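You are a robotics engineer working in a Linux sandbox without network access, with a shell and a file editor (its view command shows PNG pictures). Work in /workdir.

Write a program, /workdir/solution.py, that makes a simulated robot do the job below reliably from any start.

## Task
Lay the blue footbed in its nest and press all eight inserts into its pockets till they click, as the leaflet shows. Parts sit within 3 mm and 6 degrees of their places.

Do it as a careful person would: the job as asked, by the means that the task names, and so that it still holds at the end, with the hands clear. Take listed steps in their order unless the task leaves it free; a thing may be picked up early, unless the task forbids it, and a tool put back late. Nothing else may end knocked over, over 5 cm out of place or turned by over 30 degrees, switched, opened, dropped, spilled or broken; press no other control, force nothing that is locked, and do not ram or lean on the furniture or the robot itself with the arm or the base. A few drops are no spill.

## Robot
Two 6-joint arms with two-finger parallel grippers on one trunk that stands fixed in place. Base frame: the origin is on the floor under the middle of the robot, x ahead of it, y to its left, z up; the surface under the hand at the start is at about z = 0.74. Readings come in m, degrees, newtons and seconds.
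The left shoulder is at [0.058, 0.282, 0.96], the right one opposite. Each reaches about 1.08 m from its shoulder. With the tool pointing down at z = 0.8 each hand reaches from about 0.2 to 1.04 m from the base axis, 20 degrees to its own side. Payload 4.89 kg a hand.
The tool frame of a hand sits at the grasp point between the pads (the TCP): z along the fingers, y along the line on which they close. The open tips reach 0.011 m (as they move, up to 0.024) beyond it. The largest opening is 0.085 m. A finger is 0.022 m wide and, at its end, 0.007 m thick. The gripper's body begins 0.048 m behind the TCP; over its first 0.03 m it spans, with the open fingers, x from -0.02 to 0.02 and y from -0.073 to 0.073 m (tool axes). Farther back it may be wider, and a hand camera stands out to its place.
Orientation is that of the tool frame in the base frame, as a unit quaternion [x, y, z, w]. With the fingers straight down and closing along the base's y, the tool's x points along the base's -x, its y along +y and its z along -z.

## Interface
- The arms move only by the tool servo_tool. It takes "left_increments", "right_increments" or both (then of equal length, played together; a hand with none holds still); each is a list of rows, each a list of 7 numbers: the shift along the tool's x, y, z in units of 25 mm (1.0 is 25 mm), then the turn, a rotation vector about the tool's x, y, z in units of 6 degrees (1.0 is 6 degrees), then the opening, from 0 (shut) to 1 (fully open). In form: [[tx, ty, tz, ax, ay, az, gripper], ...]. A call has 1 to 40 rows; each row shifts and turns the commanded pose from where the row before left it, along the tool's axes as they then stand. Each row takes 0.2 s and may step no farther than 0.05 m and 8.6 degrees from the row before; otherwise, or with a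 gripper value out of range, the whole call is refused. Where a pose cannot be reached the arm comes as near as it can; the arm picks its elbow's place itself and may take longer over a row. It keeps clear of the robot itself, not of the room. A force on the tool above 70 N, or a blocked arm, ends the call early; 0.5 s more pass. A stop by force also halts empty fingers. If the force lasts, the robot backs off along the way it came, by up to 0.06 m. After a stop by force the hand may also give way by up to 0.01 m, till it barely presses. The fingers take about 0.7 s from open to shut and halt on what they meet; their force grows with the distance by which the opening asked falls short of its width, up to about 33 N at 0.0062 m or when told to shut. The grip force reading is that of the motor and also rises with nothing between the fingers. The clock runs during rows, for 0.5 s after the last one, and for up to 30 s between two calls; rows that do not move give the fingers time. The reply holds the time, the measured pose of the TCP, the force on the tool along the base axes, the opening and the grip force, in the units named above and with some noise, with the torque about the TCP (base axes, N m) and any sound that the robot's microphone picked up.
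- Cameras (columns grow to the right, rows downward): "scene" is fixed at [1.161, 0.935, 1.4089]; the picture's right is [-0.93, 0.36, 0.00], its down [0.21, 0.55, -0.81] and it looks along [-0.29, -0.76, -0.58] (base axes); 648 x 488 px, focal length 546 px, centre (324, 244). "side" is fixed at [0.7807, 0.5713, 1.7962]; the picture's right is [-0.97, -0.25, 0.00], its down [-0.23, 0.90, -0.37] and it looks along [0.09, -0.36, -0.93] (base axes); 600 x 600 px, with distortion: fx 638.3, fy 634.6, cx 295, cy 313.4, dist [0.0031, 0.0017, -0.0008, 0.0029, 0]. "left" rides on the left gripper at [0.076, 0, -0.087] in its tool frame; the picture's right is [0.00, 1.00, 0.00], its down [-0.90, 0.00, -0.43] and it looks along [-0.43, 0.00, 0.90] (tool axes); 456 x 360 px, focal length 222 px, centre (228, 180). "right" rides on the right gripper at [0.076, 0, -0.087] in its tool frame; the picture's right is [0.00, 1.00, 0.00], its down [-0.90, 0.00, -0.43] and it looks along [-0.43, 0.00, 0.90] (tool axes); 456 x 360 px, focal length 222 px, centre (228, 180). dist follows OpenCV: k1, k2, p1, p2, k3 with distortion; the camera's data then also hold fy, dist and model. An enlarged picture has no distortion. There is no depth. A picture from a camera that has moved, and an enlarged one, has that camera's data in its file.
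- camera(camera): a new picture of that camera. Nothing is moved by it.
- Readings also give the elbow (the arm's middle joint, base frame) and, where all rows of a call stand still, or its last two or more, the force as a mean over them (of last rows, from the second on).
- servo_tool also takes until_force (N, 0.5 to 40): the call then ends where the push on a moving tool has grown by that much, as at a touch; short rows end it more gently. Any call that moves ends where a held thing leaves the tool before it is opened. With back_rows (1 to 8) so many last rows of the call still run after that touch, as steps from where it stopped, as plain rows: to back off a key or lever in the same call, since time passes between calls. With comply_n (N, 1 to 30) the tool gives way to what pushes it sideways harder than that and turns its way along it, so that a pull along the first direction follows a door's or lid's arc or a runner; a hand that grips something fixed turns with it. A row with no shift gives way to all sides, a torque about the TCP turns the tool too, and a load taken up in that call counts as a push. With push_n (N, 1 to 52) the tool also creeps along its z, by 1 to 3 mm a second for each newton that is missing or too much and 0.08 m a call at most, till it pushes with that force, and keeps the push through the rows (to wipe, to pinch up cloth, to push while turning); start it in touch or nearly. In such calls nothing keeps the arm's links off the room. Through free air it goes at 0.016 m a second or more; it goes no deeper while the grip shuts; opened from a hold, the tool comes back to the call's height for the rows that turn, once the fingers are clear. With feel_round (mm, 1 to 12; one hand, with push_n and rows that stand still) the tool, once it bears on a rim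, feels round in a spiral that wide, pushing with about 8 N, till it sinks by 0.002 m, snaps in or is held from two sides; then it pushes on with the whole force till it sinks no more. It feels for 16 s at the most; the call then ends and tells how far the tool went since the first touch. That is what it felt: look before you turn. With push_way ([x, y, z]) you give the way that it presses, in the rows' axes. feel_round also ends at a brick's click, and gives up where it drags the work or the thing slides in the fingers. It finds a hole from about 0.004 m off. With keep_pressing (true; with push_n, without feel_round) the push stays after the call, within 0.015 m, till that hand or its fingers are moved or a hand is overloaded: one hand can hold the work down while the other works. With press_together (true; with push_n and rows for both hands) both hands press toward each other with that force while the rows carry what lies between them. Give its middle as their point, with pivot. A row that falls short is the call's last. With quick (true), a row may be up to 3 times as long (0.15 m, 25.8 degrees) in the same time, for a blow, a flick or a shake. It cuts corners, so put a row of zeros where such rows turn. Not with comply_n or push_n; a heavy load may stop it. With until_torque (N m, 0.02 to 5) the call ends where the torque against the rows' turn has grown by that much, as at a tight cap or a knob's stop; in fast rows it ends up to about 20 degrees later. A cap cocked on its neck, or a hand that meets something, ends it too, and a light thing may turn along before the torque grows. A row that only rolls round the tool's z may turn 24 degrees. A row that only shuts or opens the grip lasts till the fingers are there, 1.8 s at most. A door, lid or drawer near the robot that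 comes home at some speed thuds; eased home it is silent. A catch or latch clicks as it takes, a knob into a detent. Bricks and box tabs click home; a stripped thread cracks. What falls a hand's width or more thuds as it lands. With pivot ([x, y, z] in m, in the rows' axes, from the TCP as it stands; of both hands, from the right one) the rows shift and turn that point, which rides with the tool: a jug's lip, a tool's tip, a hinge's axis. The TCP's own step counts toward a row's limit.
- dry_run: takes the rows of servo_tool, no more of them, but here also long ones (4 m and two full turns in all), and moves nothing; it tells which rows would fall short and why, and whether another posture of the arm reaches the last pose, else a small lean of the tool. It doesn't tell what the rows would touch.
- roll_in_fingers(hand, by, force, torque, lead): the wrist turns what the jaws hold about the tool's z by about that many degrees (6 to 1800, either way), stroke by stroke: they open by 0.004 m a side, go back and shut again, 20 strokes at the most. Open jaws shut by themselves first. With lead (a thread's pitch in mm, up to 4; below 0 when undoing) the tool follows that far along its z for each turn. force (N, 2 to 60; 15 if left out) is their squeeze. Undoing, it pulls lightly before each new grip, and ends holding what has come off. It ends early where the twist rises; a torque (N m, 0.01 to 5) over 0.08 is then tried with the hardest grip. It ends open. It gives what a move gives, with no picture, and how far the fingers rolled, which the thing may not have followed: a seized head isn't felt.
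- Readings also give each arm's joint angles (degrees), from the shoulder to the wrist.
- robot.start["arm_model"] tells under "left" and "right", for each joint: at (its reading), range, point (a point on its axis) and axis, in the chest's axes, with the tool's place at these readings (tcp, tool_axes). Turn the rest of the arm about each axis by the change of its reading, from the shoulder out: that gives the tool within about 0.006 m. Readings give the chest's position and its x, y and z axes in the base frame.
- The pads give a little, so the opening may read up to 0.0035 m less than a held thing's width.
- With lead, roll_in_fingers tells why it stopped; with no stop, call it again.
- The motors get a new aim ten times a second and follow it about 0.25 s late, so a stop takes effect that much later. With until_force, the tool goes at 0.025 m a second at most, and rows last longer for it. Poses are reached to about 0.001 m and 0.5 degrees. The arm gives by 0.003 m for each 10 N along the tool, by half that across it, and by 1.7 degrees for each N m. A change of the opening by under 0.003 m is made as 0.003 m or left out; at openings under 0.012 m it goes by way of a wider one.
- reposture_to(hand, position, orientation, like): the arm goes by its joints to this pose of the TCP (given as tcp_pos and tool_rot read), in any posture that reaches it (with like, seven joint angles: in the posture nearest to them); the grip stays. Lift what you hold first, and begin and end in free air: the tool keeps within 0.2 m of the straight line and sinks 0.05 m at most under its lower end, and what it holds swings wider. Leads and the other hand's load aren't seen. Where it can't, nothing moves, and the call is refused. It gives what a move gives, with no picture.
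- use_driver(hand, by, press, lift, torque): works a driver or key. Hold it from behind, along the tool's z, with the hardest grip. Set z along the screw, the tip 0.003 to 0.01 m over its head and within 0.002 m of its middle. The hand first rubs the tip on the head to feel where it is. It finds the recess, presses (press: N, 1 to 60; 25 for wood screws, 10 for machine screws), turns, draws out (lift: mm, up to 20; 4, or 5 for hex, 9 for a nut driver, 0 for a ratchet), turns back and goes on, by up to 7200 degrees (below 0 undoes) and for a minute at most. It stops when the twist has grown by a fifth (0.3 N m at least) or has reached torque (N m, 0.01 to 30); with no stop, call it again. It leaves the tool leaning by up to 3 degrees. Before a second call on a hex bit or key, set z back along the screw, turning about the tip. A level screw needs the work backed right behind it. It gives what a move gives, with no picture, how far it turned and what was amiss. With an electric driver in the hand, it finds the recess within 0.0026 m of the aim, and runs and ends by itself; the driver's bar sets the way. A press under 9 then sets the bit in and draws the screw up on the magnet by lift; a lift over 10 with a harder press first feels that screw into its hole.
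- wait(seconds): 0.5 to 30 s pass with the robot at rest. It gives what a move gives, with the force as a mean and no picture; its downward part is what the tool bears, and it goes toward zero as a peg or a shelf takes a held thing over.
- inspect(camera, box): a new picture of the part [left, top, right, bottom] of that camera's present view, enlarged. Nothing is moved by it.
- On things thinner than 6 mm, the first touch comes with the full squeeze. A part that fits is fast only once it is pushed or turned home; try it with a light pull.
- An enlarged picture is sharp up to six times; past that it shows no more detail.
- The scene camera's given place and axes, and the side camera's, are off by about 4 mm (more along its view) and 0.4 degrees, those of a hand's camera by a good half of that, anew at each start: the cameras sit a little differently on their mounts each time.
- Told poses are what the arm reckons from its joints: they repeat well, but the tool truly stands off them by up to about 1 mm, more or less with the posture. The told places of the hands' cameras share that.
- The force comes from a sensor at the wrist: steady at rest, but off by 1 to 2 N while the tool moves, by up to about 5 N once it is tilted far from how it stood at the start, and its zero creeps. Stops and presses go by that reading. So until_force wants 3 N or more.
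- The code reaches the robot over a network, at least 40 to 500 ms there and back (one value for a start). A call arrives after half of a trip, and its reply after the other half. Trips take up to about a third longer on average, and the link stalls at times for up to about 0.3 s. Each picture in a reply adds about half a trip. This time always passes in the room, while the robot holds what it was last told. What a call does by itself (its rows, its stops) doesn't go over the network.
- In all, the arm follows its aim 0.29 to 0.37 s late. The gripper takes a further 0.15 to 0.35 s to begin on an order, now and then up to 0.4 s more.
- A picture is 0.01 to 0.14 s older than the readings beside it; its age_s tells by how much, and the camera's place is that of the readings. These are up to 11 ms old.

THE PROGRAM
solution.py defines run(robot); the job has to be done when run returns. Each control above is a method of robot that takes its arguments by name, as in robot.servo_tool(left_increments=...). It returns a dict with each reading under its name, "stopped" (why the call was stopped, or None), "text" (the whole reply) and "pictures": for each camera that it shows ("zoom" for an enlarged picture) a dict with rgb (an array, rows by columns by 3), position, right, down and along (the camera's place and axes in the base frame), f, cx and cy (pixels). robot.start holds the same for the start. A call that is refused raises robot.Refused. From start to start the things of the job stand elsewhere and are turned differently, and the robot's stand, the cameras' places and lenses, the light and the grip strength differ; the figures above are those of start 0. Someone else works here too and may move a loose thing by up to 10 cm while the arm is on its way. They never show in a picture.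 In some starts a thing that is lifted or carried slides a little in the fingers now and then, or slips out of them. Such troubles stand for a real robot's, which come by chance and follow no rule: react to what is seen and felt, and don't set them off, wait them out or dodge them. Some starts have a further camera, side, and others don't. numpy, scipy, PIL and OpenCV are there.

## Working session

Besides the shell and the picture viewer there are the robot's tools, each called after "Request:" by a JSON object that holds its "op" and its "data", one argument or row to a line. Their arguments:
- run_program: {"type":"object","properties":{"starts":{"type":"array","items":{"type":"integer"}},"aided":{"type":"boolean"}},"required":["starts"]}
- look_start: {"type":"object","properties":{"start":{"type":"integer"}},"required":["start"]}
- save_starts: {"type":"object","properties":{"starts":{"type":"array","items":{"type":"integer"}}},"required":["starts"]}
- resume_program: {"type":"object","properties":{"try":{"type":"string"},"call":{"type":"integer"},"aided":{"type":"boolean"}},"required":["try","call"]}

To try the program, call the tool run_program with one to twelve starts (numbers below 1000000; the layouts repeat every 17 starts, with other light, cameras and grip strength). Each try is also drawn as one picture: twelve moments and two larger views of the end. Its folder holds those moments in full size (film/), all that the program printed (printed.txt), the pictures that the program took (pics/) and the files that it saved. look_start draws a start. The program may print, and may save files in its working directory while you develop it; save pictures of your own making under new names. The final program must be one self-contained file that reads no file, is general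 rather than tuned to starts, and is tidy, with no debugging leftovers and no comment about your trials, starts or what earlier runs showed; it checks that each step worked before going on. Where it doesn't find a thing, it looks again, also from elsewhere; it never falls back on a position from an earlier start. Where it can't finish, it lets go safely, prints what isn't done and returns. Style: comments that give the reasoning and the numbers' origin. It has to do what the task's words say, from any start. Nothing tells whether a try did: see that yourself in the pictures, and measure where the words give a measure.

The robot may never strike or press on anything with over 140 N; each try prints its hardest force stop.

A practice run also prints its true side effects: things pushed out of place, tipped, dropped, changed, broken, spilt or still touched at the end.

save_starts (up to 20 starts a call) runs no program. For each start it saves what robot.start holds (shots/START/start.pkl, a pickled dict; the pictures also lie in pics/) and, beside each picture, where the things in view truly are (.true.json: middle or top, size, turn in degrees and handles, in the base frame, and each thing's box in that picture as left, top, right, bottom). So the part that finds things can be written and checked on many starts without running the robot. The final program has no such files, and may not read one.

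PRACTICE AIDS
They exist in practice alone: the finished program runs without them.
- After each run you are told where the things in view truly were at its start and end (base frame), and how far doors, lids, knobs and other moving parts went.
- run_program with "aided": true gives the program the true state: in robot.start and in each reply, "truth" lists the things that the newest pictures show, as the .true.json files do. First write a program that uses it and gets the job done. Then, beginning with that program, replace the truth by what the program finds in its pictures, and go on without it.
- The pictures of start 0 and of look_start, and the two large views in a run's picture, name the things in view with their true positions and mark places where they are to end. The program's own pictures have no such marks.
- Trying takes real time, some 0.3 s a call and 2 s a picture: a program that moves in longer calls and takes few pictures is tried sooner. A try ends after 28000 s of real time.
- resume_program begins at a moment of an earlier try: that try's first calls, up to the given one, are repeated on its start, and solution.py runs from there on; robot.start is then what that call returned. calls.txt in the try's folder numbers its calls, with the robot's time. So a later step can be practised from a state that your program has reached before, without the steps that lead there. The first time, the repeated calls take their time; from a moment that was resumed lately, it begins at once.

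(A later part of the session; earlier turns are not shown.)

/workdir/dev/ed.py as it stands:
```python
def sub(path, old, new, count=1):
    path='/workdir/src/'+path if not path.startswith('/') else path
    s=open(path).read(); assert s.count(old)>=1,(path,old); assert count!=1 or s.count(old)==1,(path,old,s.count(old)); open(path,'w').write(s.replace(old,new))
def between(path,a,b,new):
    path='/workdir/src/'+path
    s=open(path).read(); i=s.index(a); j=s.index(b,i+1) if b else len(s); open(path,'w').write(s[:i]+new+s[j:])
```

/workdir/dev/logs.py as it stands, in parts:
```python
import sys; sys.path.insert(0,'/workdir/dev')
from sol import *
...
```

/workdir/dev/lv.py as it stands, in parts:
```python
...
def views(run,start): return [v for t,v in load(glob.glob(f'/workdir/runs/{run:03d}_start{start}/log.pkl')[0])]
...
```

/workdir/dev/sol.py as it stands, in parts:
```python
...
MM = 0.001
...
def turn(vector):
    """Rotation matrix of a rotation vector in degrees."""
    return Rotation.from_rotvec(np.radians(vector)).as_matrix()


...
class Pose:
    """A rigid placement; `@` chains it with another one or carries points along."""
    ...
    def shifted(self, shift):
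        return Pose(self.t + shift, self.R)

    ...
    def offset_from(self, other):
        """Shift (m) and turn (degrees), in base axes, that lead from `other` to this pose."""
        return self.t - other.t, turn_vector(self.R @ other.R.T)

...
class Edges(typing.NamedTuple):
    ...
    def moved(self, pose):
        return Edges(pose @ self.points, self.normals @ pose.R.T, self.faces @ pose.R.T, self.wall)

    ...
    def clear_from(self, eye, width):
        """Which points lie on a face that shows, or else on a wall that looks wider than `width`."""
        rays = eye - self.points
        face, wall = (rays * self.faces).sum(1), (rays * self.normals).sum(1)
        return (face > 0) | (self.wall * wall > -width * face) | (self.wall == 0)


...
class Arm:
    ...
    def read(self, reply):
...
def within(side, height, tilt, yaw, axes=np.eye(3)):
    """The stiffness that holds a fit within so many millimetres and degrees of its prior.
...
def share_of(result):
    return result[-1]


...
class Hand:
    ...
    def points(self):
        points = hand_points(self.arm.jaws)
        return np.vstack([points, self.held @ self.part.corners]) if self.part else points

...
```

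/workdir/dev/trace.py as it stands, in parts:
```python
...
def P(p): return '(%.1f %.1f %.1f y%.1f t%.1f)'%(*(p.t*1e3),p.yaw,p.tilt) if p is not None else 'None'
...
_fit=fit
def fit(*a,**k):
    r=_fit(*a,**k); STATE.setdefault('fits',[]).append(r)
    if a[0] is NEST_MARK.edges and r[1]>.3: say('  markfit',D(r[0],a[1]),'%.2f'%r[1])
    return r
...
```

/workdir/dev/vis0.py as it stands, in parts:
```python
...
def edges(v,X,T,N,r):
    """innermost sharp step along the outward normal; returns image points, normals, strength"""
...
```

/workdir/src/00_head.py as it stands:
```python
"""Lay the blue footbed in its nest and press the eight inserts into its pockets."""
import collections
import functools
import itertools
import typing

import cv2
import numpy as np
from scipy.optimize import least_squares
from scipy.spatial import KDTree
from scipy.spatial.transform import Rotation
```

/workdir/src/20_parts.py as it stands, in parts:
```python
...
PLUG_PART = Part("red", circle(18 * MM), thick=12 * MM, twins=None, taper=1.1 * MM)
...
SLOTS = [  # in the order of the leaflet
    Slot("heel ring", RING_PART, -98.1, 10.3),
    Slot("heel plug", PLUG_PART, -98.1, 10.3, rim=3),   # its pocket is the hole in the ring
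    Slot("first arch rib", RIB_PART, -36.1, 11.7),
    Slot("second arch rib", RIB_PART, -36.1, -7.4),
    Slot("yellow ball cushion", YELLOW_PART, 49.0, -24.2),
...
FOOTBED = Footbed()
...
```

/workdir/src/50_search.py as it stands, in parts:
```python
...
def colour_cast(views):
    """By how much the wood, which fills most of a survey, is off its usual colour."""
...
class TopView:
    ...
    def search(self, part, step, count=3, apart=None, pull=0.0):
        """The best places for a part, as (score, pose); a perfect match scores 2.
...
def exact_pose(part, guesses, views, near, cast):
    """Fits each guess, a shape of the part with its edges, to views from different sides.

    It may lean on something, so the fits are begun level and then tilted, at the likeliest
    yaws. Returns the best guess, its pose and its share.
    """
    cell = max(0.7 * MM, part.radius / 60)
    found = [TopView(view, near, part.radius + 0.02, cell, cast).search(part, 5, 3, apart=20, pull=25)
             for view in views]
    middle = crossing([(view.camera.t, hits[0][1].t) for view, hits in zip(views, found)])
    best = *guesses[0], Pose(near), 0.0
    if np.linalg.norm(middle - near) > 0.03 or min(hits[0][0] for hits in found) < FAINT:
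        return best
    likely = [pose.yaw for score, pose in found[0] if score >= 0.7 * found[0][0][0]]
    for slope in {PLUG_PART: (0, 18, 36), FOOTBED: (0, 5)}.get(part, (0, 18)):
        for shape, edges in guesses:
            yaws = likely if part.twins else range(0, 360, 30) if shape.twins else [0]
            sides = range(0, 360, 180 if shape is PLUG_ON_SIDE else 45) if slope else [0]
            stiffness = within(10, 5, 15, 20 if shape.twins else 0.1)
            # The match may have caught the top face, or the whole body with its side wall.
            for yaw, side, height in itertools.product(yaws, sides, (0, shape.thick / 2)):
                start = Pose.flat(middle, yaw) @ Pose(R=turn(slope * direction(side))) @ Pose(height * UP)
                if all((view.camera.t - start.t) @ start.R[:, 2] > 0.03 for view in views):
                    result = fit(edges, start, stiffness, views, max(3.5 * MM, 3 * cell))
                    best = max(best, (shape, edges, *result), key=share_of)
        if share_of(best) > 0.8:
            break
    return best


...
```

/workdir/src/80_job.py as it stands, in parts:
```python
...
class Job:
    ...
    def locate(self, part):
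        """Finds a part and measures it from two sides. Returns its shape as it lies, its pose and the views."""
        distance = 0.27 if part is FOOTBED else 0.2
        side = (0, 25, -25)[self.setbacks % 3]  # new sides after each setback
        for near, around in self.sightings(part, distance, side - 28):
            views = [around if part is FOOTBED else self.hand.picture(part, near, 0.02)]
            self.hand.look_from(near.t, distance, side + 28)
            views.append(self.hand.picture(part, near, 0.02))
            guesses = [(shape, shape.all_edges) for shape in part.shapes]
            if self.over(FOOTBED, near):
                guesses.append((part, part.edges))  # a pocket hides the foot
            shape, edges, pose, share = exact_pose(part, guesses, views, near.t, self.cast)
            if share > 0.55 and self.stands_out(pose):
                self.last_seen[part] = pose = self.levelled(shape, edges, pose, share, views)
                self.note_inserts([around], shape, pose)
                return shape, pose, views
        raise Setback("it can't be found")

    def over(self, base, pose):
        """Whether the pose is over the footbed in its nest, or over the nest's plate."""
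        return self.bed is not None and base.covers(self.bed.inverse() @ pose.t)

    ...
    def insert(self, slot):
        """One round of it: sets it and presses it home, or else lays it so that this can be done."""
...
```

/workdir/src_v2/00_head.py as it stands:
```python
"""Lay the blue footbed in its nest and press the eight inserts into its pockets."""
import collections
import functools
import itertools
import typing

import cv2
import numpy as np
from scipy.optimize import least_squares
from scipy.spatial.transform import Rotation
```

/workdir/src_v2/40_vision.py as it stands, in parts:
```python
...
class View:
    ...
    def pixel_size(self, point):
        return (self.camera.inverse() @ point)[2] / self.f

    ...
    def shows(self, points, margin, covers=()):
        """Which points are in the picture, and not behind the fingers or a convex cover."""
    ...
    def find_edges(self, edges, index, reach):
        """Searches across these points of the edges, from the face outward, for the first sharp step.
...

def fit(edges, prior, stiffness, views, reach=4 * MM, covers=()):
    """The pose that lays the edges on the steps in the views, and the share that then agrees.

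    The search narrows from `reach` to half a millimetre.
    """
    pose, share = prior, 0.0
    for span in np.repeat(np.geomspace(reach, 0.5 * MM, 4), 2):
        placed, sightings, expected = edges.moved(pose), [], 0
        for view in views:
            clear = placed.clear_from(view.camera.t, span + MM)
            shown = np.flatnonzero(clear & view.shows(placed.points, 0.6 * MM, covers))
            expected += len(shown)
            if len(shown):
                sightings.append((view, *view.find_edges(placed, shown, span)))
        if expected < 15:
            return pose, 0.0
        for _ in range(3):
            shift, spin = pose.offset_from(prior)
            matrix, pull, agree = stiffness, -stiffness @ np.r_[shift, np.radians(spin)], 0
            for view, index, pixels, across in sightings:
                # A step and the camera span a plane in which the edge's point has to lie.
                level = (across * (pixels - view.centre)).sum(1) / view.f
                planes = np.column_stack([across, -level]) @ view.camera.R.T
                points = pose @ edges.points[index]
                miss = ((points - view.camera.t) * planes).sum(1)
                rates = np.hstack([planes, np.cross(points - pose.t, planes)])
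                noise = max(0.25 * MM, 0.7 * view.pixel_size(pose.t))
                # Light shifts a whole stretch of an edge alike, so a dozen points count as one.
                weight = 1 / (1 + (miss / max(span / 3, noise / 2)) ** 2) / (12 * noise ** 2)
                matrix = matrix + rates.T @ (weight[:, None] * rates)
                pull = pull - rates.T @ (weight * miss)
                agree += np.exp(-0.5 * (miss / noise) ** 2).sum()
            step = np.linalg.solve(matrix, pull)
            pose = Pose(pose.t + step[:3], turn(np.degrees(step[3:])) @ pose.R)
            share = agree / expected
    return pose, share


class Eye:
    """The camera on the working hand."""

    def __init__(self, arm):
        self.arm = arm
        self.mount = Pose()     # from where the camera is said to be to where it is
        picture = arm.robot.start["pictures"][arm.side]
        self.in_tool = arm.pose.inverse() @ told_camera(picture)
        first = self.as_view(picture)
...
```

View /tmp/a.png

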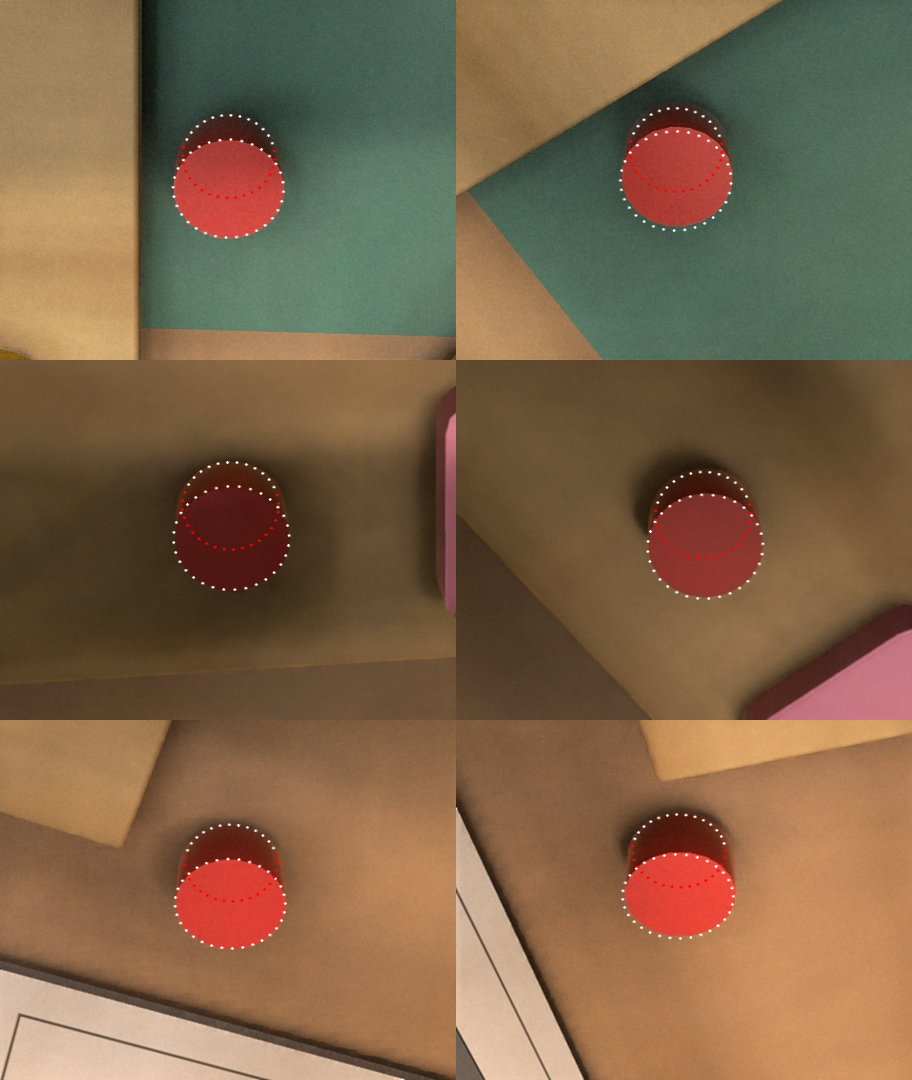

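```bash
cd /workdir; cat > /tmp/e.py <<'E'
import sys; sys.path.insert(0,'/workdir/dev')
from ed import *
sub('50_search.py','''                    result = fit(edges, start, stiffness, views, max(3.5 * MM, 3 * cell))
                    best = max(best, (shape, edges, *result), key=share_of)
''','''                    pose, share = fit(edges, start, stiffness, views, max(3.5 * MM, 3 * cell))
                    if share > share_of(best) and pose.tilt < 45:   # beyond that it is another shape
                        best = shape, edges, pose, share
''')
sub('80_job.py','''            if self.over(FOOTBED, near):
                guesses.append((part, part.edges))  # a pocket hides the foot
''','''            if part is PLUG_PART or self.over(FOOTBED, near):
                guesses.append((part, part.edges))  # the foot may be hidden by the taper or a pocket
''')
E
python3 /tmp/e.py; dev/build.sh dev/trace.py; cd dev; cat > t7.py <<'E'
from lv import *
import re,time
def NM(p): return [k for k,x in globals().items() if x is p][0]
PART={s.part.colour:s.part for s in SLOTS}; PART['blue']=FOOTBED
def run(part,V,near,cast):
    G=[(s,s.all_edges) for s in part.shapes]+[(part,part.edges)]*(part is PLUG_PART)
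    t=time.time(); r=exact_pose(part,G,V,near,cast)
    each=[fit(r[1],r[2],within(.7,.7,.5,.5),[v],1.5*MM)[1] for v in V] if r[3] else [0]
    return '%s %s %s %.2f %.1fs each %s'%(NM(r[0]),'' if r[1] is r[0].all_edges else 'top',P(r[2]),r[3],time.time()-t,np.round(each,2))
rn=int(sys.argv[1])
for s in map(int,sys.argv[2:]):
    VV=views(rn,s); seen=set(); cast=colour_cast(VV[2:5])
    for l in open(f'/workdir/runs/{rn:03d}_start{s}/trace.txt'):
        m=re.search(r'v(\d+)\] +exact (\w+) \((.*?) y.* ([\d.]+)$',l)
        if m and float(m[4])>0:
            vi=int(m[1]); x=np.array(m[3].split(),float)*MM
            key=(m[2],vi)
            if key in seen: continue
            seen.add(key); print(s,vi,m[2],m[3],m[4],'|',run(PART[m[2]],VV[vi-2:vi],x,cast),flush=True)
E
(python3 t7.py 20 102 103 104 105 106 107 108 109 110 111 112 118 > /tmp/o1.txt &  timeout 550 python3 t7.py 21 121 122 123 124 125 126 130 > /tmp/o2.txt; wait); wc -l /tmp/o?.txt; python3 - <<'E'
import re
for f in ('/tmp/o1.txt','/tmp/o2.txt'):
    L=open(f).read().strip().split('\n'); n=0
    for l in L:
        j=float(re.search(r'([\d.]+) [\d.]+s each',l)[1]); e=min(map(float,re.search(r'\[(.*)\]',l)[1].split()))
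        if min(j,e)<(.75 if 'o1' in f else .6) or 'ON_' in l: print(l)
    print()
E
```

```text
  182 /tmp/o1.txt
  184 /tmp/o2.txt
  366 total
102 22 orange 700.3 3.6 756.5 0.62 | RING_PART  (700.3 3.6 756.6 y0.0 t1.4) 0.62 0.9s each [0.87 0.92]
102 28 red 815.8 90.6 751.3 0.64 | PLUG_PART top (815.7 90.6 751.3 y0.1 t6.2) 0.64 8.3s each [0.66 0.64]
102 34 white 730.6 82.7 757.6 0.56 | RIB_PART  (730.6 82.7 757.6 y52.9 t8.1) 0.56 1.6s each [0.63 0.54]
102 40 white 730.4 82.6 758.4 0.70 | RIB_PART  (730.4 82.6 758.3 y53.4 t2.9) 0.70 2.0s each [0.69 0.77]
102 47 white 657.3 43.8 758.5 0.69 | RIB_PART  (657.2 43.8 758.6 y43.0 t3.2) 0.69 1.5s each [0.65 0.76]
102 53 yellow 811.2 13.4 757.5 0.70 | YELLOW_PART  (811.3 13.4 757.5 y-140.0 t1.1) 0.70 2.2s each [0.81 0.78]
102 67 blue 912.3 237.6 760.3 0.77 | FOOTBED  (912.4 237.7 761.4 y101.2 t0.4) 0.68 3.2s each [0.72 0.76]
102 72 blue 911.9 237.4 760.3 0.75 | FOOTBED  (912.1 237.2 761.2 y101.3 t0.3) 0.68 3.2s each [0.74 0.75]
102 75 green 882.6 277.8 766.3 0.74 | GREEN_PART  (882.6 277.8 766.3 y101.7 t9.3) 0.74 2.3s each [0.93 0.96]
102 81 pink 862.8 -37.2 756.2 0.60 | PINK_PART  (862.8 -37.2 756.2 y-143.9 t2.0) 0.60 1.5s each [0.85 0.89]
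102 87 purple 751.0 -47.5 756.8 0.67 | PURPLE_PART  (751.0 -47.5 756.8 y-129.3 t0.4) 0.67 1.8s each [0.95 0.96]
102 95 blue 912.0 236.4 760.7 0.80 | FOOTBED  (912.5 236.4 762.0 y100.9 t1.5) 0.70 3.1s each [0.79 0.78]
103 46 blue 778.6 280.8 759.8 0.77 | FOOTBED  (778.6 280.8 761.0 y139.9 t1.4) 0.72 3.5s each [0.79 0.7 ]
103 68 pink 818.9 60.2 756.4 0.73 | PINK_PART  (818.9 60.2 756.3 y45.3 t0.7) 0.73 1.6s each [0.96 0.9 ]
104 11 blue 1107.5 361.7 765.0 0.76 | FOOTBED  (1107.5 361.7 765.0 y-53.7 t0.2) 0.76 3.7s each [0.73 0.81]
104 14 blue 860.5 440.8 749.3 0.77 | FOOTBED  (860.5 440.8 749.3 y-68.3 t0.3) 0.77 3.6s each [0.74 0.81]
104 19 blue 892.0 221.9 760.9 0.76 | FOOTBED  (892.0 221.9 760.9 y166.1 t0.3) 0.76 3.7s each [0.82 0.72]
104 56 green 819.0 -144.6 756.1 0.72 | GREEN_PART  (819.0 -144.7 756.0 y-83.9 t11.2) 0.72 2.9s each [0.92 0.83]
104 71 purple 715.5 -82.8 758.4 0.74 | PURPLE_PART  (715.5 -82.8 758.3 y-130.0 t0.6) 0.74 1.7s each [0.91 0.95]
105 39 white 711.4 136.1 753.4 0.92 | RIB_PART  (711.4 136.1 753.4 y71.1 t16.1) 0.91 0.7s each [0.69 0.91]
105 46 white 658.0 43.0 756.6 0.67 | RIB_PART  (658.0 43.0 756.7 y42.0 t2.3) 0.67 1.8s each [0.71 0.73]
105 75 blue 906.7 203.9 759.9 0.92 | FOOTBED  (907.0 203.8 760.6 y117.2 t0.6) 0.72 3.7s each [0.73 0.71]
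106 46 white 569.5 128.6 755.9 0.79 | RIB_PART  (569.5 128.6 755.9 y8.0 t29.8) 0.79 2.0s each [0.96 0.68]
108 34 white 616.1 121.4 747.5 0.77 | RIB_PART  (616.1 121.4 747.4 y16.1 t0.5) 0.77 1.8s each [0.72 0.97]
108 47 yellow 861.8 -59.1 756.9 0.72 | YELLOW_PART  (861.8 -59.1 756.9 y-57.6 t1.2) 0.72 3.3s each [0.82 0.83]
108 59 pink 802.0 -85.5 756.1 0.74 | PINK_PART  (802.0 -85.5 756.1 y47.1 t1.4) 0.74 1.6s each [0.95 0.9 ]
108 70 blue 879.8 220.1 760.4 0.87 | FOOTBED  (879.9 220.3 762.6 y-79.8 t2.3) 0.74 3.6s each [0.77 0.77]
109 38 white 819.8 309.0 758.7 0.62 | RIB_PART  (819.6 308.8 759.1 y144.4 t14.9) 0.63 3.1s each [0.35 0.91]
109 41 white 809.4 294.0 756.4 0.49 | RIB_ON_SIDE  (806.7 293.0 761.2 y145.1 t18.9) 0.64 3.3s each [0.46 0.84]
109 54 white 820.2 309.3 756.8 0.70 | RIB_PART  (820.2 309.3 756.8 y144.9 t8.3) 0.70 2.9s each [0.79 0.65]
109 57 white 808.9 293.7 757.6 0.66 | RIB_PART  (808.9 293.7 757.6 y144.9 t8.6) 0.66 3.1s each [0.72 0.63]
109 66 white 809.0 293.9 757.8 0.65 | RIB_PART  (819.9 309.3 763.7 y144.9 t1.7) 0.78 1.8s each [0.9  0.68]
109 116 purple 699.7 38.1 756.7 0.71 | PURPLE_PART  (699.7 38.1 756.7 y-123.6 t0.2) 0.71 1.6s each [0.94 0.89]
110 14 blue 893.4 401.0 749.0 0.74 | FOOTBED  (893.4 401.0 749.0 y-65.5 t0.5) 0.74 3.6s each [0.73 0.81]
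110 19 blue 842.6 210.2 761.0 0.73 | FOOTBED  (842.6 210.2 761.0 y-65.7 t0.4) 0.72 3.6s each [0.76 0.74]
110 34 white 767.4 82.8 749.5 0.57 | RIB_ON_SIDE  (766.4 82.7 751.4 y112.1 t2.2) 0.84 0.6s each [0.87 0.85]
110 45 white 911.6 198.7 754.4 0.35 | RIB_PART  (911.6 198.7 754.4 y0.0 t0.0) 0.00 0.5s each [0]
110 51 blue 843.2 210.5 760.8 0.73 | FOOTBED  (843.2 210.7 762.1 y-66.1 t0.4) 0.69 3.2s each [0.66 0.73]
110 59 white 821.9 240.7 757.4 0.64 | RIB_ON_SIDE  (819.6 240.3 761.1 y113.1 t39.9) 0.65 2.8s each [0.76 0.68]
110 78 blue 843.4 210.3 760.6 0.72 | FOOTBED  (843.5 210.3 762.7 y-65.8 t2.0) 0.72 3.3s each [0.77 0.68]
110 82 green 866.0 124.7 772.4 0.73 | GREEN_PART  (865.9 124.7 772.6 y-77.8 t4.4) 0.73 2.7s each [0.78 0.89]
111 48 white 665.0 78.7 756.9 0.71 | RIB_PART  (665.0 78.7 756.8 y119.7 t18.4) 0.71 1.6s each [0.78 0.77]
111 96 blue 859.6 177.9 761.2 0.91 | FOOTBED  (859.8 178.1 761.9 y-76.8 t1.3) 0.72 3.4s each [0.73 0.72]
112 41 white 793.8 192.4 756.7 0.58 | RIB_PART  (793.8 192.4 756.7 y0.0 t0.0) 0.00 0.5s each [0]
112 47 white 922.6 160.3 749.2 0.36 | RIB_PART  (922.6 160.3 749.2 y0.0 t0.0) 0.00 0.5s each [0]
118 20 blue 896.8 233.9 760.6 0.76 | FOOTBED  (896.8 233.9 760.6 y-47.8 t0.4) 0.76 3.7s each [0.81 0.73]
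118 35 white 736.9 97.5 751.9 0.58 | RIB_ON_SIDE  (736.3 96.1 752.0 y139.9 t1.6) 0.80 1.8s each [0.83 0.81]

121 45 red 916.1 -67.7 751.7 0.81 | PLUG_ON_TOP  (910.6 -60.1 752.0 y0.0 t0.6) 0.90 1.1s each [0.92 0.95]
121 50 red 917.4 -58.2 757.7 0.72 | PLUG_ON_TOP  (910.0 -59.8 752.4 y-0.4 t2.7) 0.69 7.9s each [0.83 0.82]
121 55 red 921.8 -59.5 753.2 0.64 | PLUG_ON_TOP  (910.6 -59.8 751.8 y-0.1 t0.7) 0.76 7.2s each [0.94 0.94]
121 60 red 916.7 -60.9 755.8 0.74 | PLUG_ON_TOP  (910.4 -59.9 752.2 y0.0 t0.7) 0.89 1.2s each [0.9  0.94]
121 65 red 919.9 -59.0 754.4 0.73 | PLUG_ON_TOP  (910.1 -59.6 752.6 y-0.0 t0.5) 0.90 1.2s each [0.91 0.92]
121 70 red 922.4 -58.4 753.6 0.62 | PLUG_ON_TOP  (910.3 -59.8 752.2 y-0.0 t0.1) 0.75 8.9s each [0.95 0.93]
121 75 red 917.3 -61.4 755.0 0.72 | PLUG_ON_TOP  (910.5 -59.8 752.4 y0.0 t0.8) 0.89 1.2s each [0.89 0.94]
121 80 red 919.5 -61.3 753.4 0.75 | PLUG_ON_TOP  (910.1 -59.9 752.4 y0.0 t0.6) 0.88 1.4s each [0.93 0.92]
121 85 red 918.7 -59.6 755.8 0.66 | PLUG_ON_TOP  (910.1 -59.8 752.1 y-0.0 t0.8) 0.88 1.4s each [0.93 0.93]
121 90 red 915.5 -58.7 758.9 0.74 | PLUG_ON_TOP  (910.0 -59.8 752.5 y-0.1 t0.3) 0.68 8.8s each [0.9  0.92]
121 95 red 922.6 -57.7 752.8 0.66 | PLUG_ON_TOP  (910.7 -59.8 752.1 y0.1 t0.6) 0.78 9.1s each [0.94 0.95]
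121 100 red 918.8 -59.6 755.7 0.65 | PLUG_ON_TOP  (910.2 -59.9 752.2 y-0.0 t0.8) 0.90 1.3s each [0.93 0.93]
121 105 red 915.8 -57.7 759.1 0.72 | PLUG_ON_TOP  (910.5 -59.9 752.1 y0.0 t0.9) 0.80 1.3s each [0.91 0.94]
122 46 red 816.3 94.8 752.2 0.63 | PLUG_ON_TOP  (815.6 95.8 754.8 y0.0 t0.8) 0.89 1.6s each [0.89 0.9 ]
123 58 red 781.3 234.5 765.8 0.45 | PLUG_ON_SIDE  (778.0 236.3 773.4 y67.4 t6.4) 0.95 1.3s each [0.93 0.98]
123 68 red 781.4 234.5 765.8 0.44 | PLUG_ON_SIDE  (777.4 235.1 773.7 y67.3 t6.7) 0.97 1.3s each [0.93 0.96]
123 78 red 781.2 234.4 765.8 0.44 | PLUG_ON_SIDE  (777.9 236.4 773.4 y67.3 t6.5) 0.95 1.8s each [0.92 0.97]
123 87 red 780.4 234.3 766.7 0.47 | PLUG_ON_SIDE  (778.0 235.7 772.4 y67.2 t5.0) 0.90 1.3s each [0.99 0.93]
123 90 red 780.5 234.1 766.0 0.43 | PLUG_ON_SIDE  (778.0 236.6 773.4 y67.3 t7.5) 0.90 1.4s each [0.97 0.93]
123 97 red 780.9 234.3 765.6 0.44 | PLUG_ON_SIDE  (778.1 235.8 772.1 y67.2 t4.9) 0.87 1.5s each [0.99 0.94]
123 105 red 781.2 234.2 765.0 0.44 | PLUG_ON_SIDE  (778.1 235.6 772.5 y67.2 t5.1) 0.93 1.3s each [0.99 0.93]
123 115 red 780.4 234.8 766.9 0.44 | PLUG_ON_SIDE  (777.2 235.4 774.3 y67.3 t6.1) 0.96 1.4s each [0.91 0.94]
123 122 red 780.8 234.1 766.2 0.44 | PLUG_ON_SIDE  (777.6 236.4 774.0 y67.4 t6.2) 0.84 1.3s each [0.95 0.95]
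123 130 red 780.8 234.9 765.9 0.45 | PLUG_ON_SIDE  (777.4 235.4 773.4 y67.2 t6.3) 0.96 1.4s each [0.97 0.97]
123 140 red 781.3 234.6 765.4 0.45 | PLUG_ON_SIDE  (778.2 236.4 772.4 y67.5 t6.0) 0.81 1.3s each [0.98 0.97]
123 150 red 780.3 235.8 769.3 0.44 | PLUG_ON_SIDE  (777.9 236.7 774.2 y67.4 t6.9) 0.93 1.3s each [0.94 0.95]
123 161 red 777.6 235.7 765.4 0.43 | PLUG_ON_SIDE  (777.9 235.2 772.1 y66.7 t4.7) 0.68 9.7s each [0.91 0.95]
123 170 red 780.2 234.2 767.4 0.48 | PLUG_ON_SIDE  (777.7 235.4 773.0 y67.3 t5.5) 0.91 1.4s each [0.97 0.96]
123 173 red 780.6 234.0 766.0 0.45 | PLUG_ON_SIDE  (778.2 235.8 771.9 y67.2 t4.9) 0.89 1.5s each [0.99 0.92]
123 180 red 780.6 234.2 766.3 0.44 | PLUG_ON_SIDE  (777.7 235.3 773.0 y67.2 t5.5) 0.88 1.4s each [0.98 0.93]
123 188 red 780.8 234.4 765.5 0.43 | PLUG_ON_SIDE  (778.2 236.6 772.7 y67.3 t6.3) 0.93 1.4s each [0.98 0.93]
123 198 red 780.2 234.9 766.7 0.45 | PLUG_ON_SIDE  (777.4 236.5 774.3 y67.4 t6.4) 0.91 1.4s each [0.93 0.93]
123 205 red 780.4 234.9 766.4 0.44 | PLUG_ON_SIDE  (777.5 236.6 774.1 y67.4 t7.2) 0.79 10.5s each [0.94 0.94]
123 213 red 780.7 234.9 766.0 0.45 | PLUG_ON_SIDE  (777.4 235.3 773.5 y67.3 t6.2) 0.96 1.6s each [0.96 0.98]
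123 223 red 781.5 234.4 765.4 0.44 | PLUG_ON_SIDE  (778.0 236.5 773.5 y67.4 t6.7) 0.96 1.6s each [0.94 0.97]
123 233 red 781.6 234.6 765.2 0.46 | PLUG_ON_SIDE  (778.2 236.5 772.7 y67.4 t6.2) 0.94 1.7s each [0.97 0.98]
123 244 red 781.7 234.5 765.0 0.44 | PLUG_ON_SIDE  (778.3 236.2 772.4 y67.2 t5.5) 0.89 1.6s each [0.95 0.96]
123 253 red 779.9 234.4 767.7 0.46 | PLUG_ON_SIDE  (777.2 235.3 773.6 y67.3 t6.4) 0.95 1.4s each [0.97 0.92]
123 256 red 780.9 234.2 765.5 0.43 | PLUG_ON_SIDE  (778.2 236.0 772.5 y67.3 t5.3) 0.91 1.5s each [0.99 0.94]
123 263 red 780.7 234.1 765.9 0.42 | PLUG_ON_SIDE  (777.6 235.2 773.1 y67.2 t5.4) 0.91 1.5s each [0.98 0.94]
123 271 red 781.0 234.3 765.3 0.44 | PLUG_ON_SIDE  (778.2 236.5 772.9 y67.3 t6.4) 0.92 1.5s each [0.98 0.94]
123 281 red 780.7 234.8 766.0 0.44 | PLUG_ON_SIDE  (777.8 236.5 773.7 y67.4 t6.7) 0.89 1.5s each [0.95 0.95]
123 288 red 779.9 234.9 766.5 0.45 | PLUG_ON_SIDE  (776.7 235.6 774.3 y67.4 t5.6) 0.70 10.1s each [0.92 0.93]
123 299 red 778.7 237.5 772.8 0.47 | PLUG_ON_SIDE  (777.1 235.2 774.0 y67.2 t6.4) 0.94 1.5s each [0.96 0.95]
123 309 red 781.1 234.5 766.1 0.44 | PLUG_ON_SIDE  (777.7 236.4 773.7 y67.2 t6.1) 0.89 1.6s each [0.93 0.97]
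123 318 red 781.1 234.4 766.2 0.44 | PLUG_ON_SIDE  (777.5 235.2 773.4 y67.2 t5.6) 0.81 1.7s each [0.96 0.97]
123 328 red 781.4 234.6 765.3 0.45 | PLUG_ON_SIDE  (778.0 236.2 772.7 y67.1 t5.3) 0.87 1.6s each [0.94 0.97]
123 337 red 779.9 234.2 767.9 0.48 | PLUG_ON_SIDE  (777.9 235.7 772.8 y67.3 t5.1) 0.90 1.2s each [0.98 0.93]
123 340 red 781.1 234.4 765.2 0.44 | PLUG_ON_SIDE  (778.2 236.2 772.4 y67.3 t5.3) 0.91 1.4s each [0.99 0.95]
123 347 red 780.8 234.3 765.9 0.43 | PLUG_ON_SIDE  (777.9 235.6 772.7 y67.2 t5.0) 0.89 1.4s each [0.99 0.93]
123 355 red 780.9 234.2 765.6 0.43 | PLUG_ON_SIDE  (777.9 235.7 772.8 y67.3 t5.1) 0.90 1.5s each [0.98 0.92]
123 365 red 780.4 234.9 766.4 0.46 | PLUG_ON_SIDE  (777.5 236.5 774.0 y67.3 t6.4) 0.87 1.5s each [0.94 0.94]
123 372 red 780.7 234.7 765.6 0.44 | PLUG_ON_SIDE  (777.3 235.1 773.5 y67.4 t6.2) 0.81 1.6s each [0.96 0.96]
123 380 red 780.9 234.8 765.1 0.44 | PLUG_ON_SIDE  (777.4 235.7 773.6 y67.6 t5.3) 0.73 9.9s each [0.96 0.96]
123 390 red 780.9 234.3 766.6 0.43 | PLUG_ON_SIDE  (777.9 236.4 773.9 y67.2 t6.8) 0.89 1.4s each [0.9  0.95]
123 399 red 781.1 234.5 766.2 0.43 | PLUG_ON_SIDE  (777.5 236.4 774.5 y67.4 t6.3) 0.97 1.6s each [0.92 0.94]
123 410 red 781.9 234.5 764.9 0.44 | PLUG_ON_SIDE  (778.2 236.1 772.9 y67.3 t5.4) 0.97 1.6s each [0.96 0.98]
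124 169 white 767.1 159.3 747.2 0.49 | RIB_ON_SIDE  (766.3 160.0 751.2 y136.4 t2.2) 0.87 0.6s each [0.87 0.91]
124 191 white 867.4 123.4 753.2 0.55 | RIB_PART  (867.4 123.3 753.3 y147.8 t10.2) 0.55 1.7s each [0.46 0.57]
124 195 white 837.9 279.7 746.7 0.46 | RIB_PART  (837.9 279.7 746.7 y0.0 t0.0) 0.00 0.5s each [0]
124 205 white 866.9 123.1 754.5 0.55 | RIB_PART  (866.9 123.1 754.5 y147.8 t6.4) 0.55 1.7s each [0.44 0.65]
124 209 white 867.7 123.6 752.4 0.54 | RIB_PART  (867.7 123.7 752.3 y147.8 t6.1) 0.54 1.6s each [0.44 0.64]
124 226 white 760.0 303.1 749.6 0.53 | RIB_ON_SIDE  (758.2 302.8 750.1 y58.1 t0.1) 0.55 1.6s each [0.46 0.65]
124 253 white 831.2 205.6 757.0 0.67 | RIB_PART  (831.2 205.6 757.0 y0.0 t0.0) 0.00 0.4s each [0]
124 265 white 830.8 205.8 757.4 0.54 | RIB_PART  (830.8 205.8 757.4 y0.0 t0.0) 0.00 0.4s each [0]
124 279 white 958.2 202.7 752.3 0.40 | RIB_ON_SIDE  (954.8 201.6 757.9 y147.9 t21.8) 0.45 2.9s each [0.44 0.47]
124 283 white 836.0 274.1 759.0 0.40 | RIB_PART  (840.9 276.0 749.9 y147.9 t13.1) 0.49 2.7s each [0.42 0.42]
```

```bash
cd /workdir; cat > /tmp/e.py <<'E'
import sys; sys.path.insert(0,'/workdir/dev')
from ed import *
sub('00_head.py','from scipy.optimize','from scipy.linalg import block_diag\nfrom scipy.optimize')
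between('40_vision.py','def fit(','class Eye','''def fit(edges, prior, stiffness, views, reach=4 * MM, covers=()):
    """The pose that lays the edges on the steps in the views, and the share that then agrees.

    The search narrows from `reach` to half a millimetre. The arm is off its told pose by up to
    1 mm, differently in each posture, so each view after the first gets a small offset of its own.
    """
    pose, share, offsets = prior, 0.0, np.zeros((len(views), 3))
    leeway = np.repeat([0.001 * MM] + [0.7 * MM] * (len(views) - 1), 3)
    stiffness = block_diag(stiffness, np.diag(leeway ** -2))
    for span in np.repeat(np.geomspace(reach, 0.5 * MM, 4), 2):
        sightings, expected = [], 0
        for view, offset, own in zip(views, offsets, np.eye(len(views))):
            placed = edges.moved(pose.shifted(offset))
            clear = placed.clear_from(view.camera.t, span + MM)
            shown = np.flatnonzero(clear & view.shows(placed.points, 0.6 * MM, covers))
            expected += len(shown)
            if len(shown):
                sightings.append((view, own, *view.find_edges(placed, shown, span)))
        if expected < 15:
            return pose, 0.0
        for _ in range(3):
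            shift, spin = pose.offset_from(prior)
            matrix, pull, agree = stiffness, -stiffness @ np.r_[shift, np.radians(spin), offsets.flat], 0
            for view, own, index, pixels, across in sightings:
                # A step and the camera span a plane in which the edge's point has to lie.
                level = (across * (pixels - view.centre)).sum(1) / view.f
                planes = np.column_stack([across, -level]) @ view.camera.R.T
                arms = edges.points[index] @ pose.R.T
                miss = ((pose.t + own @ offsets + arms - view.camera.t) * planes).sum(1)
                rates = np.hstack([planes, np.cross(arms, planes), np.kron(own, planes)])
                noise = max(0.25 * MM, 0.7 * view.pixel_size(pose.t))
                # Light shifts a whole stretch of an edge alike, so a dozen points count as one.
                weight = 1 / (1 + (miss / max(span / 3, noise / 2)) ** 2) / (12 * noise ** 2)
                matrix = matrix + rates.T @ (weight[:, None] * rates)
                pull = pull - rates.T @ (weight * miss)
                agree += np.exp(-0.5 * (miss / noise) ** 2).sum()
            step = np.linalg.solve(matrix, pull).reshape(-1, 3)
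            pose, offsets = Pose(pose.t + step[0], turn(np.degrees(step[1])) @ pose.R), offsets + step[2:]
            share = agree / expected
    return pose, share


''')
E
python3 /tmp/e.py; dev/build.sh dev/trace.py; cd dev; cp /tmp/o1.txt /tmp/p1.txt;  cp /tmp/o2.txt /tmp/p2.txt
(python3 t7.py 20 102 103 104 105 106 107 108 109 110 111 112 118 > /tmp/o1.txt &  timeout 550 python3 t7.py 21 121 122 124 125 126 130 > /tmp/o2.txt; wait); wc -l /tmp/o?.txt; python3 - <<'E'
import re
for f in ('/tmp/o1.txt','/tmp/o2.txt'):
    L=open(f).read().strip().split('\n'); n=0
    old={l.split('|')[0]:l.split('|')[1] for l in open(f.replace('/o','/p'))}
    for l in L:
        j=float(re.search(r'([\d.]+) [\d.]+s each',l)[1]); o=old.get(l.split('|')[0],'')
        if 'blue' in l: continue
        z=lambda s: re.search(r'\((.*?) y.* t(.*)\)',s)
        diff=o and (abs(float(z(o)[1].split()[2])-float(z(l)[1].split()[2]))>1 or abs(float(z(o)[2])-float(z(l)[2]))>3)
        if 0<j<(.8 if 'o1' in f else .7) or diff: print(l.split('each')[0],'<-',o.split('each')[0][-42:])
    print()
E
```

```text
  182 /tmp/o1.txt
  203 /tmp/o2.txt
  385 total
102 28 red 815.8 90.6 751.3 0.64 | PLUG_PART top (815.9 90.7 751.9 y-0.0 t0.1) 0.99 1.2s  <- op (815.7 90.6 751.3 y0.1 t6.2) 0.64 8.3s 
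102 34 white 730.6 82.7 757.6 0.56 | RIB_PART  (732.2 82.3 755.5 y53.4 t1.8) 0.93 0.6s  <-   (730.6 82.7 757.6 y52.9 t8.1) 0.56 1.6s 
102 40 white 730.4 82.6 758.4 0.70 | RIB_PART  (731.8 82.6 755.7 y53.3 t2.4) 0.92 0.6s  <-   (730.4 82.6 758.3 y53.4 t2.9) 0.70 2.0s 
102 47 white 657.3 43.8 758.5 0.69 | RIB_PART  (658.8 43.6 755.9 y42.8 t2.6) 0.89 0.6s  <-   (657.2 43.8 758.6 y43.0 t3.2) 0.69 1.5s 
102 53 yellow 811.2 13.4 757.5 0.70 | YELLOW_PART  (812.1 13.4 756.2 y-140.3 t0.6) 0.94 1.1s  <- (811.3 13.4 757.5 y-140.0 t1.1) 0.70 2.2s 
103 41 white 587.6 114.4 756.7 0.78 | RIB_PART  (588.1 113.9 755.8 y42.3 t0.5) 0.87 0.6s  <-  (587.6 114.4 756.7 y42.1 t3.9) 0.78 2.3s 
103 50 white 631.8 142.5 756.8 0.70 | RIB_PART  (632.2 142.0 755.7 y61.4 t1.7) 0.90 0.7s  <-  (633.2 141.6 752.7 y62.9 t4.2) 0.82 0.7s 
105 39 white 711.4 136.1 753.4 0.92 | RIB_PART  (711.9 135.8 752.3 y71.7 t16.0) 0.94 0.7s  <- (711.4 136.1 753.4 y71.1 t16.1) 0.91 0.7s 
105 46 white 658.0 43.0 756.6 0.67 | RIB_PART  (658.7 42.6 754.9 y42.4 t1.4) 0.79 1.9s  <-   (658.0 43.0 756.7 y42.0 t2.3) 0.67 1.8s 
109 38 white 819.8 309.0 758.7 0.62 | RIB_ON_SIDE  (820.2 310.2 758.4 y145.0 t23.2) 0.67 3.8s  <- 819.6 308.8 759.1 y144.4 t14.9) 0.63 3.1s 
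109 41 white 809.4 294.0 756.4 0.49 | RIB_ON_SIDE  (807.5 292.8 759.5 y144.6 t20.1) 0.64 3.6s  <- 806.7 293.0 761.2 y145.1 t18.9) 0.64 3.3s 
109 54 white 820.2 309.3 756.8 0.70 | RIB_PART  (820.3 309.2 756.3 y144.9 t7.7) 0.71 3.4s  <- (820.2 309.3 756.8 y144.9 t8.3) 0.70 2.9s 
109 57 white 808.9 293.7 757.6 0.66 | RIB_PART  (809.0 293.3 756.4 y144.9 t7.2) 0.69 3.4s  <- (808.9 293.7 757.6 y144.9 t8.6) 0.66 3.1s 
109 66 white 809.0 293.9 757.8 0.65 | RIB_PART  (820.0 309.2 763.4 y144.9 t1.2) 0.78 2.0s  <- (819.9 309.3 763.7 y144.9 t1.7) 0.78 1.8s 
110 34 white 767.4 82.8 749.5 0.57 | RIB_ON_SIDE  (766.7 82.4 750.0 y111.8 t0.5) 0.90 0.7s  <-  (766.4 82.7 751.4 y112.1 t2.2) 0.84 0.6s 
110 59 white 821.9 240.7 757.4 0.64 | RIB_PART  (821.7 240.6 757.7 y114.4 t10.5) 0.67 3.4s  <- 819.6 240.3 761.1 y113.1 t39.9) 0.65 2.8s 
111 48 white 665.0 78.7 756.9 0.71 | RIB_PART  (665.5 78.4 755.2 y120.0 t16.7) 0.89 0.7s  <- (665.0 78.7 756.8 y119.7 t18.4) 0.71 1.6s 
111 67 green 759.3 -135.9 758.2 0.83 | GREEN_PART  (759.3 -136.2 757.1 y-130.0 t0.8) 0.96 1.3s  <- 59.3 -135.9 758.2 y-129.8 t1.5) 0.83 1.3s 
112 56 white 635.5 96.7 756.8 0.82 | RIB_PART  (635.8 96.5 755.6 y134.5 t2.2) 0.89 0.7s  <-  (635.5 96.7 756.8 y134.9 t2.1) 0.82 0.7s 
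118 35 white 736.9 97.5 751.9 0.58 | RIB_ON_SIDE  (736.4 95.9 750.3 y140.0 t1.4) 0.88 0.7s  <-  (736.3 96.1 752.0 y139.9 t1.6) 0.80 1.8s 

122 59 red 941.5 110.9 766.2 0.72 | PLUG_PART top (941.2 110.9 766.4 y2.6 t9.5) 0.75 10.2s  <- (940.9 111.5 766.9 y-1.0 t13.3) 0.73 9.1s 
122 79 red 941.7 111.1 765.3 0.73 | PLUG_PART top (942.7 109.7 765.3 y1.7 t12.6) 0.72 10.0s  <-  (941.7 111.1 765.3 y0.8 t15.7) 0.73 9.1s 
122 89 red 940.9 111.3 767.0 0.67 | PLUG_PART top (941.6 110.7 766.0 y2.7 t10.0) 0.74 9.7s  <- (940.9 111.3 766.9 y-0.6 t14.2) 0.68 8.7s 
124 169 white 767.1 159.3 747.2 0.49 | RIB_ON_SIDE  (766.7 159.7 750.1 y136.4 t1.8) 0.91 0.7s  <- (766.3 160.0 751.2 y136.4 t2.2) 0.87 0.6s 
124 180 white 831.3 205.5 757.4 0.49 | RIB_PART  (841.7 221.8 762.9 y147.7 t1.2) 0.70 1.9s  <- 843.1 222.4 758.6 y147.6 t31.4) 0.67 1.9s 
124 191 white 867.4 123.4 753.2 0.55 | RIB_PART  (867.1 123.4 754.3 y148.0 t10.4) 0.55 2.1s  <- 867.4 123.3 753.3 y147.8 t10.2) 0.55 1.7s 
124 205 white 866.9 123.1 754.5 0.55 | RIB_PART  (866.4 123.2 756.4 y148.0 t10.5) 0.57 1.9s  <- (866.9 123.1 754.5 y147.8 t6.4) 0.55 1.7s 
124 209 white 867.7 123.6 752.4 0.54 | RIB_PART  (867.1 123.9 753.5 y147.8 t10.5) 0.54 1.8s  <- (867.7 123.7 752.3 y147.8 t6.1) 0.54 1.6s 
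124 226 white 760.0 303.1 749.6 0.53 | RIB_ON_SIDE  (759.1 302.5 747.9 y60.2 t5.8) 0.55 2.0s  <-  (758.2 302.8 750.1 y58.1 t0.1) 0.55 1.6s 
124 279 white 958.2 202.7 752.3 0.40 | RIB_ON_SIDE  (954.7 201.7 758.0 y147.9 t21.7) 0.45 3.1s  <- 954.8 201.6 757.9 y147.9 t21.8) 0.45 2.9s 
124 283 white 836.0 274.1 759.0 0.40 | RIB_PART  (841.9 275.4 750.9 y148.0 t13.1) 0.48 3.6s  <- 840.9 276.0 749.9 y147.9 t13.1) 0.49 2.7s 
124 305 white 831.1 205.0 757.7 0.50 | RIB_PART  (841.6 221.4 763.4 y147.8 t0.8) 0.69 1.8s  <- 
124 312 white 868.2 122.7 751.2 0.55 | RIB_PART  (868.3 122.7 751.1 y147.9 t12.6) 0.56 1.8s  <- 
124 318 white 830.9 205.2 758.5 0.50 | RIB_PART  (841.4 221.5 763.6 y147.9 t0.3) 0.69 1.9s  <- 
124 322 white 873.7 119.8 750.5 0.57 | RIB_PART  (868.3 123.1 751.1 y147.8 t12.3) 0.58 1.9s  <- 
124 326 white 868.0 123.0 751.5 0.58 | RIB_PART  (868.0 123.0 751.3 y147.8 t12.3) 0.58 2.1s  <- 
124 332 white 831.1 205.4 757.7 0.49 | RIB_PART  (841.3 221.7 763.5 y147.9 t0.3) 0.69 2.1s  <- 
124 336 white 868.5 122.9 750.6 0.59 | RIB_PART  (868.4 122.9 750.7 y147.8 t11.9) 0.58 1.9s  <- 
124 340 white 867.9 123.1 750.8 0.57 | RIB_PART  (867.9 123.1 751.2 y147.8 t11.9) 0.57 1.9s  <- 
124 357 white 758.5 302.4 752.0 0.48 | RIB_ON_SIDE  (758.1 302.9 751.6 y57.5 t1.3) 0.56 4.9s  <- 
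124 370 white 946.0 210.4 750.0 0.45 | RIB_PART  (945.8 210.7 750.8 y148.1 t0.2) 0.46 3.6s  <- 
124 397 white 957.9 203.0 751.6 0.39 | RIB_ON_SIDE  (954.2 202.0 757.7 y147.9 t21.7) 0.44 2.0s  <- 
124 401 white 959.4 202.1 751.9 0.40 | RIB_ON_SIDE  (956.1 200.9 757.9 y147.9 t21.8) 0.45 3.6s  <- 
124 411 white 958.1 203.5 750.8 0.40 | RIB_ON_SIDE  (954.9 202.1 757.0 y148.0 t22.3) 0.45 3.6s  <- 
124 415 white 834.4 276.1 757.1 0.39 | RIB_ON_SIDE  (837.7 274.6 759.6 y148.1 t26.5) 0.38 3.4s  <- 
124 442 white 868.8 123.4 749.6 0.58 | RIB_PART  (868.7 123.3 750.5 y147.7 t11.9) 0.58 1.8s  <- 
124 446 white 873.2 119.7 751.5 0.58 | RIB_PART  (869.5 121.7 753.7 y147.8 t12.2) 0.56 1.7s  <- 
124 452 white 830.9 205.2 757.7 0.48 | RIB_PART  (839.1 213.1 756.6 y148.1 t33.2) 0.66 1.7s  <- 
124 456 white 842.3 276.1 748.1 0.43 | RIB_PART  (842.2 275.9 748.9 y148.0 t18.3) 0.44 1.6s  <- 
124 460 white 867.5 123.1 751.7 0.59 | RIB_PART  (869.1 122.0 751.3 y147.9 t8.2) 0.55 1.8s  <- 
124 470 white 873.6 119.4 750.1 0.60 | RIB_PART  (872.2 120.1 751.5 y147.3 t6.6) 0.60 1.7s  <- 
124 474 white 868.8 123.1 750.3 0.58 | RIB_PART  (868.5 123.1 750.9 y147.8 t11.9) 0.58 1.8s  <- 
124 504 white 945.5 210.7 751.0 0.45 | RIB_ON_SIDE  (945.9 212.1 750.6 y148.1 t3.8) 0.46 2.3s  <- 
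124 518 white 759.5 301.9 749.3 0.46 | RIB_ON_SIDE  (757.9 302.9 752.6 y57.5 t1.6) 0.55 3.1s  <- 
124 545 white 957.7 203.0 752.7 0.40 | RIB_ON_SIDE  (953.8 202.3 758.8 y147.9 t21.6) 0.44 3.4s  <- 
124 549 white 880.3 115.0 750.6 0.58 | RIB_PART  (875.4 118.4 751.7 y147.1 t5.9) 0.50 2.0s  <- 
124 574 white 830.5 205.2 758.9 0.51 | RIB_PART  (841.1 221.5 763.6 y147.9 t0.7) 0.69 2.0s  <- 
124 578 white 867.9 122.6 751.9 0.56 | RIB_ON_SIDE  (867.4 121.1 752.1 y147.7 t14.6) 0.52 1.9s  <- 
124 588 white 873.1 119.9 751.1 0.60 | RIB_PART  (867.8 123.2 751.6 y147.8 t12.4) 0.58 3.3s  <- 
124 602 white 868.8 123.3 749.9 0.58 | RIB_PART  (868.8 123.3 750.4 y148.0 t11.5) 0.53 1.9s  <- 
124 606 white 867.4 123.1 752.0 0.59 | RIB_PART  (867.6 123.1 751.5 y147.8 t12.1) 0.59 1.9s  <- 
124 636 white 947.0 209.7 750.7 0.45 | RIB_ON_SIDE  (947.1 211.3 750.4 y148.1 t3.2) 0.46 3.3s  <- 
124 650 white 760.3 301.5 747.3 0.50 | RIB_ON_SIDE  (759.4 302.3 747.7 y60.5 t6.3) 0.54 3.3s  <- 
```

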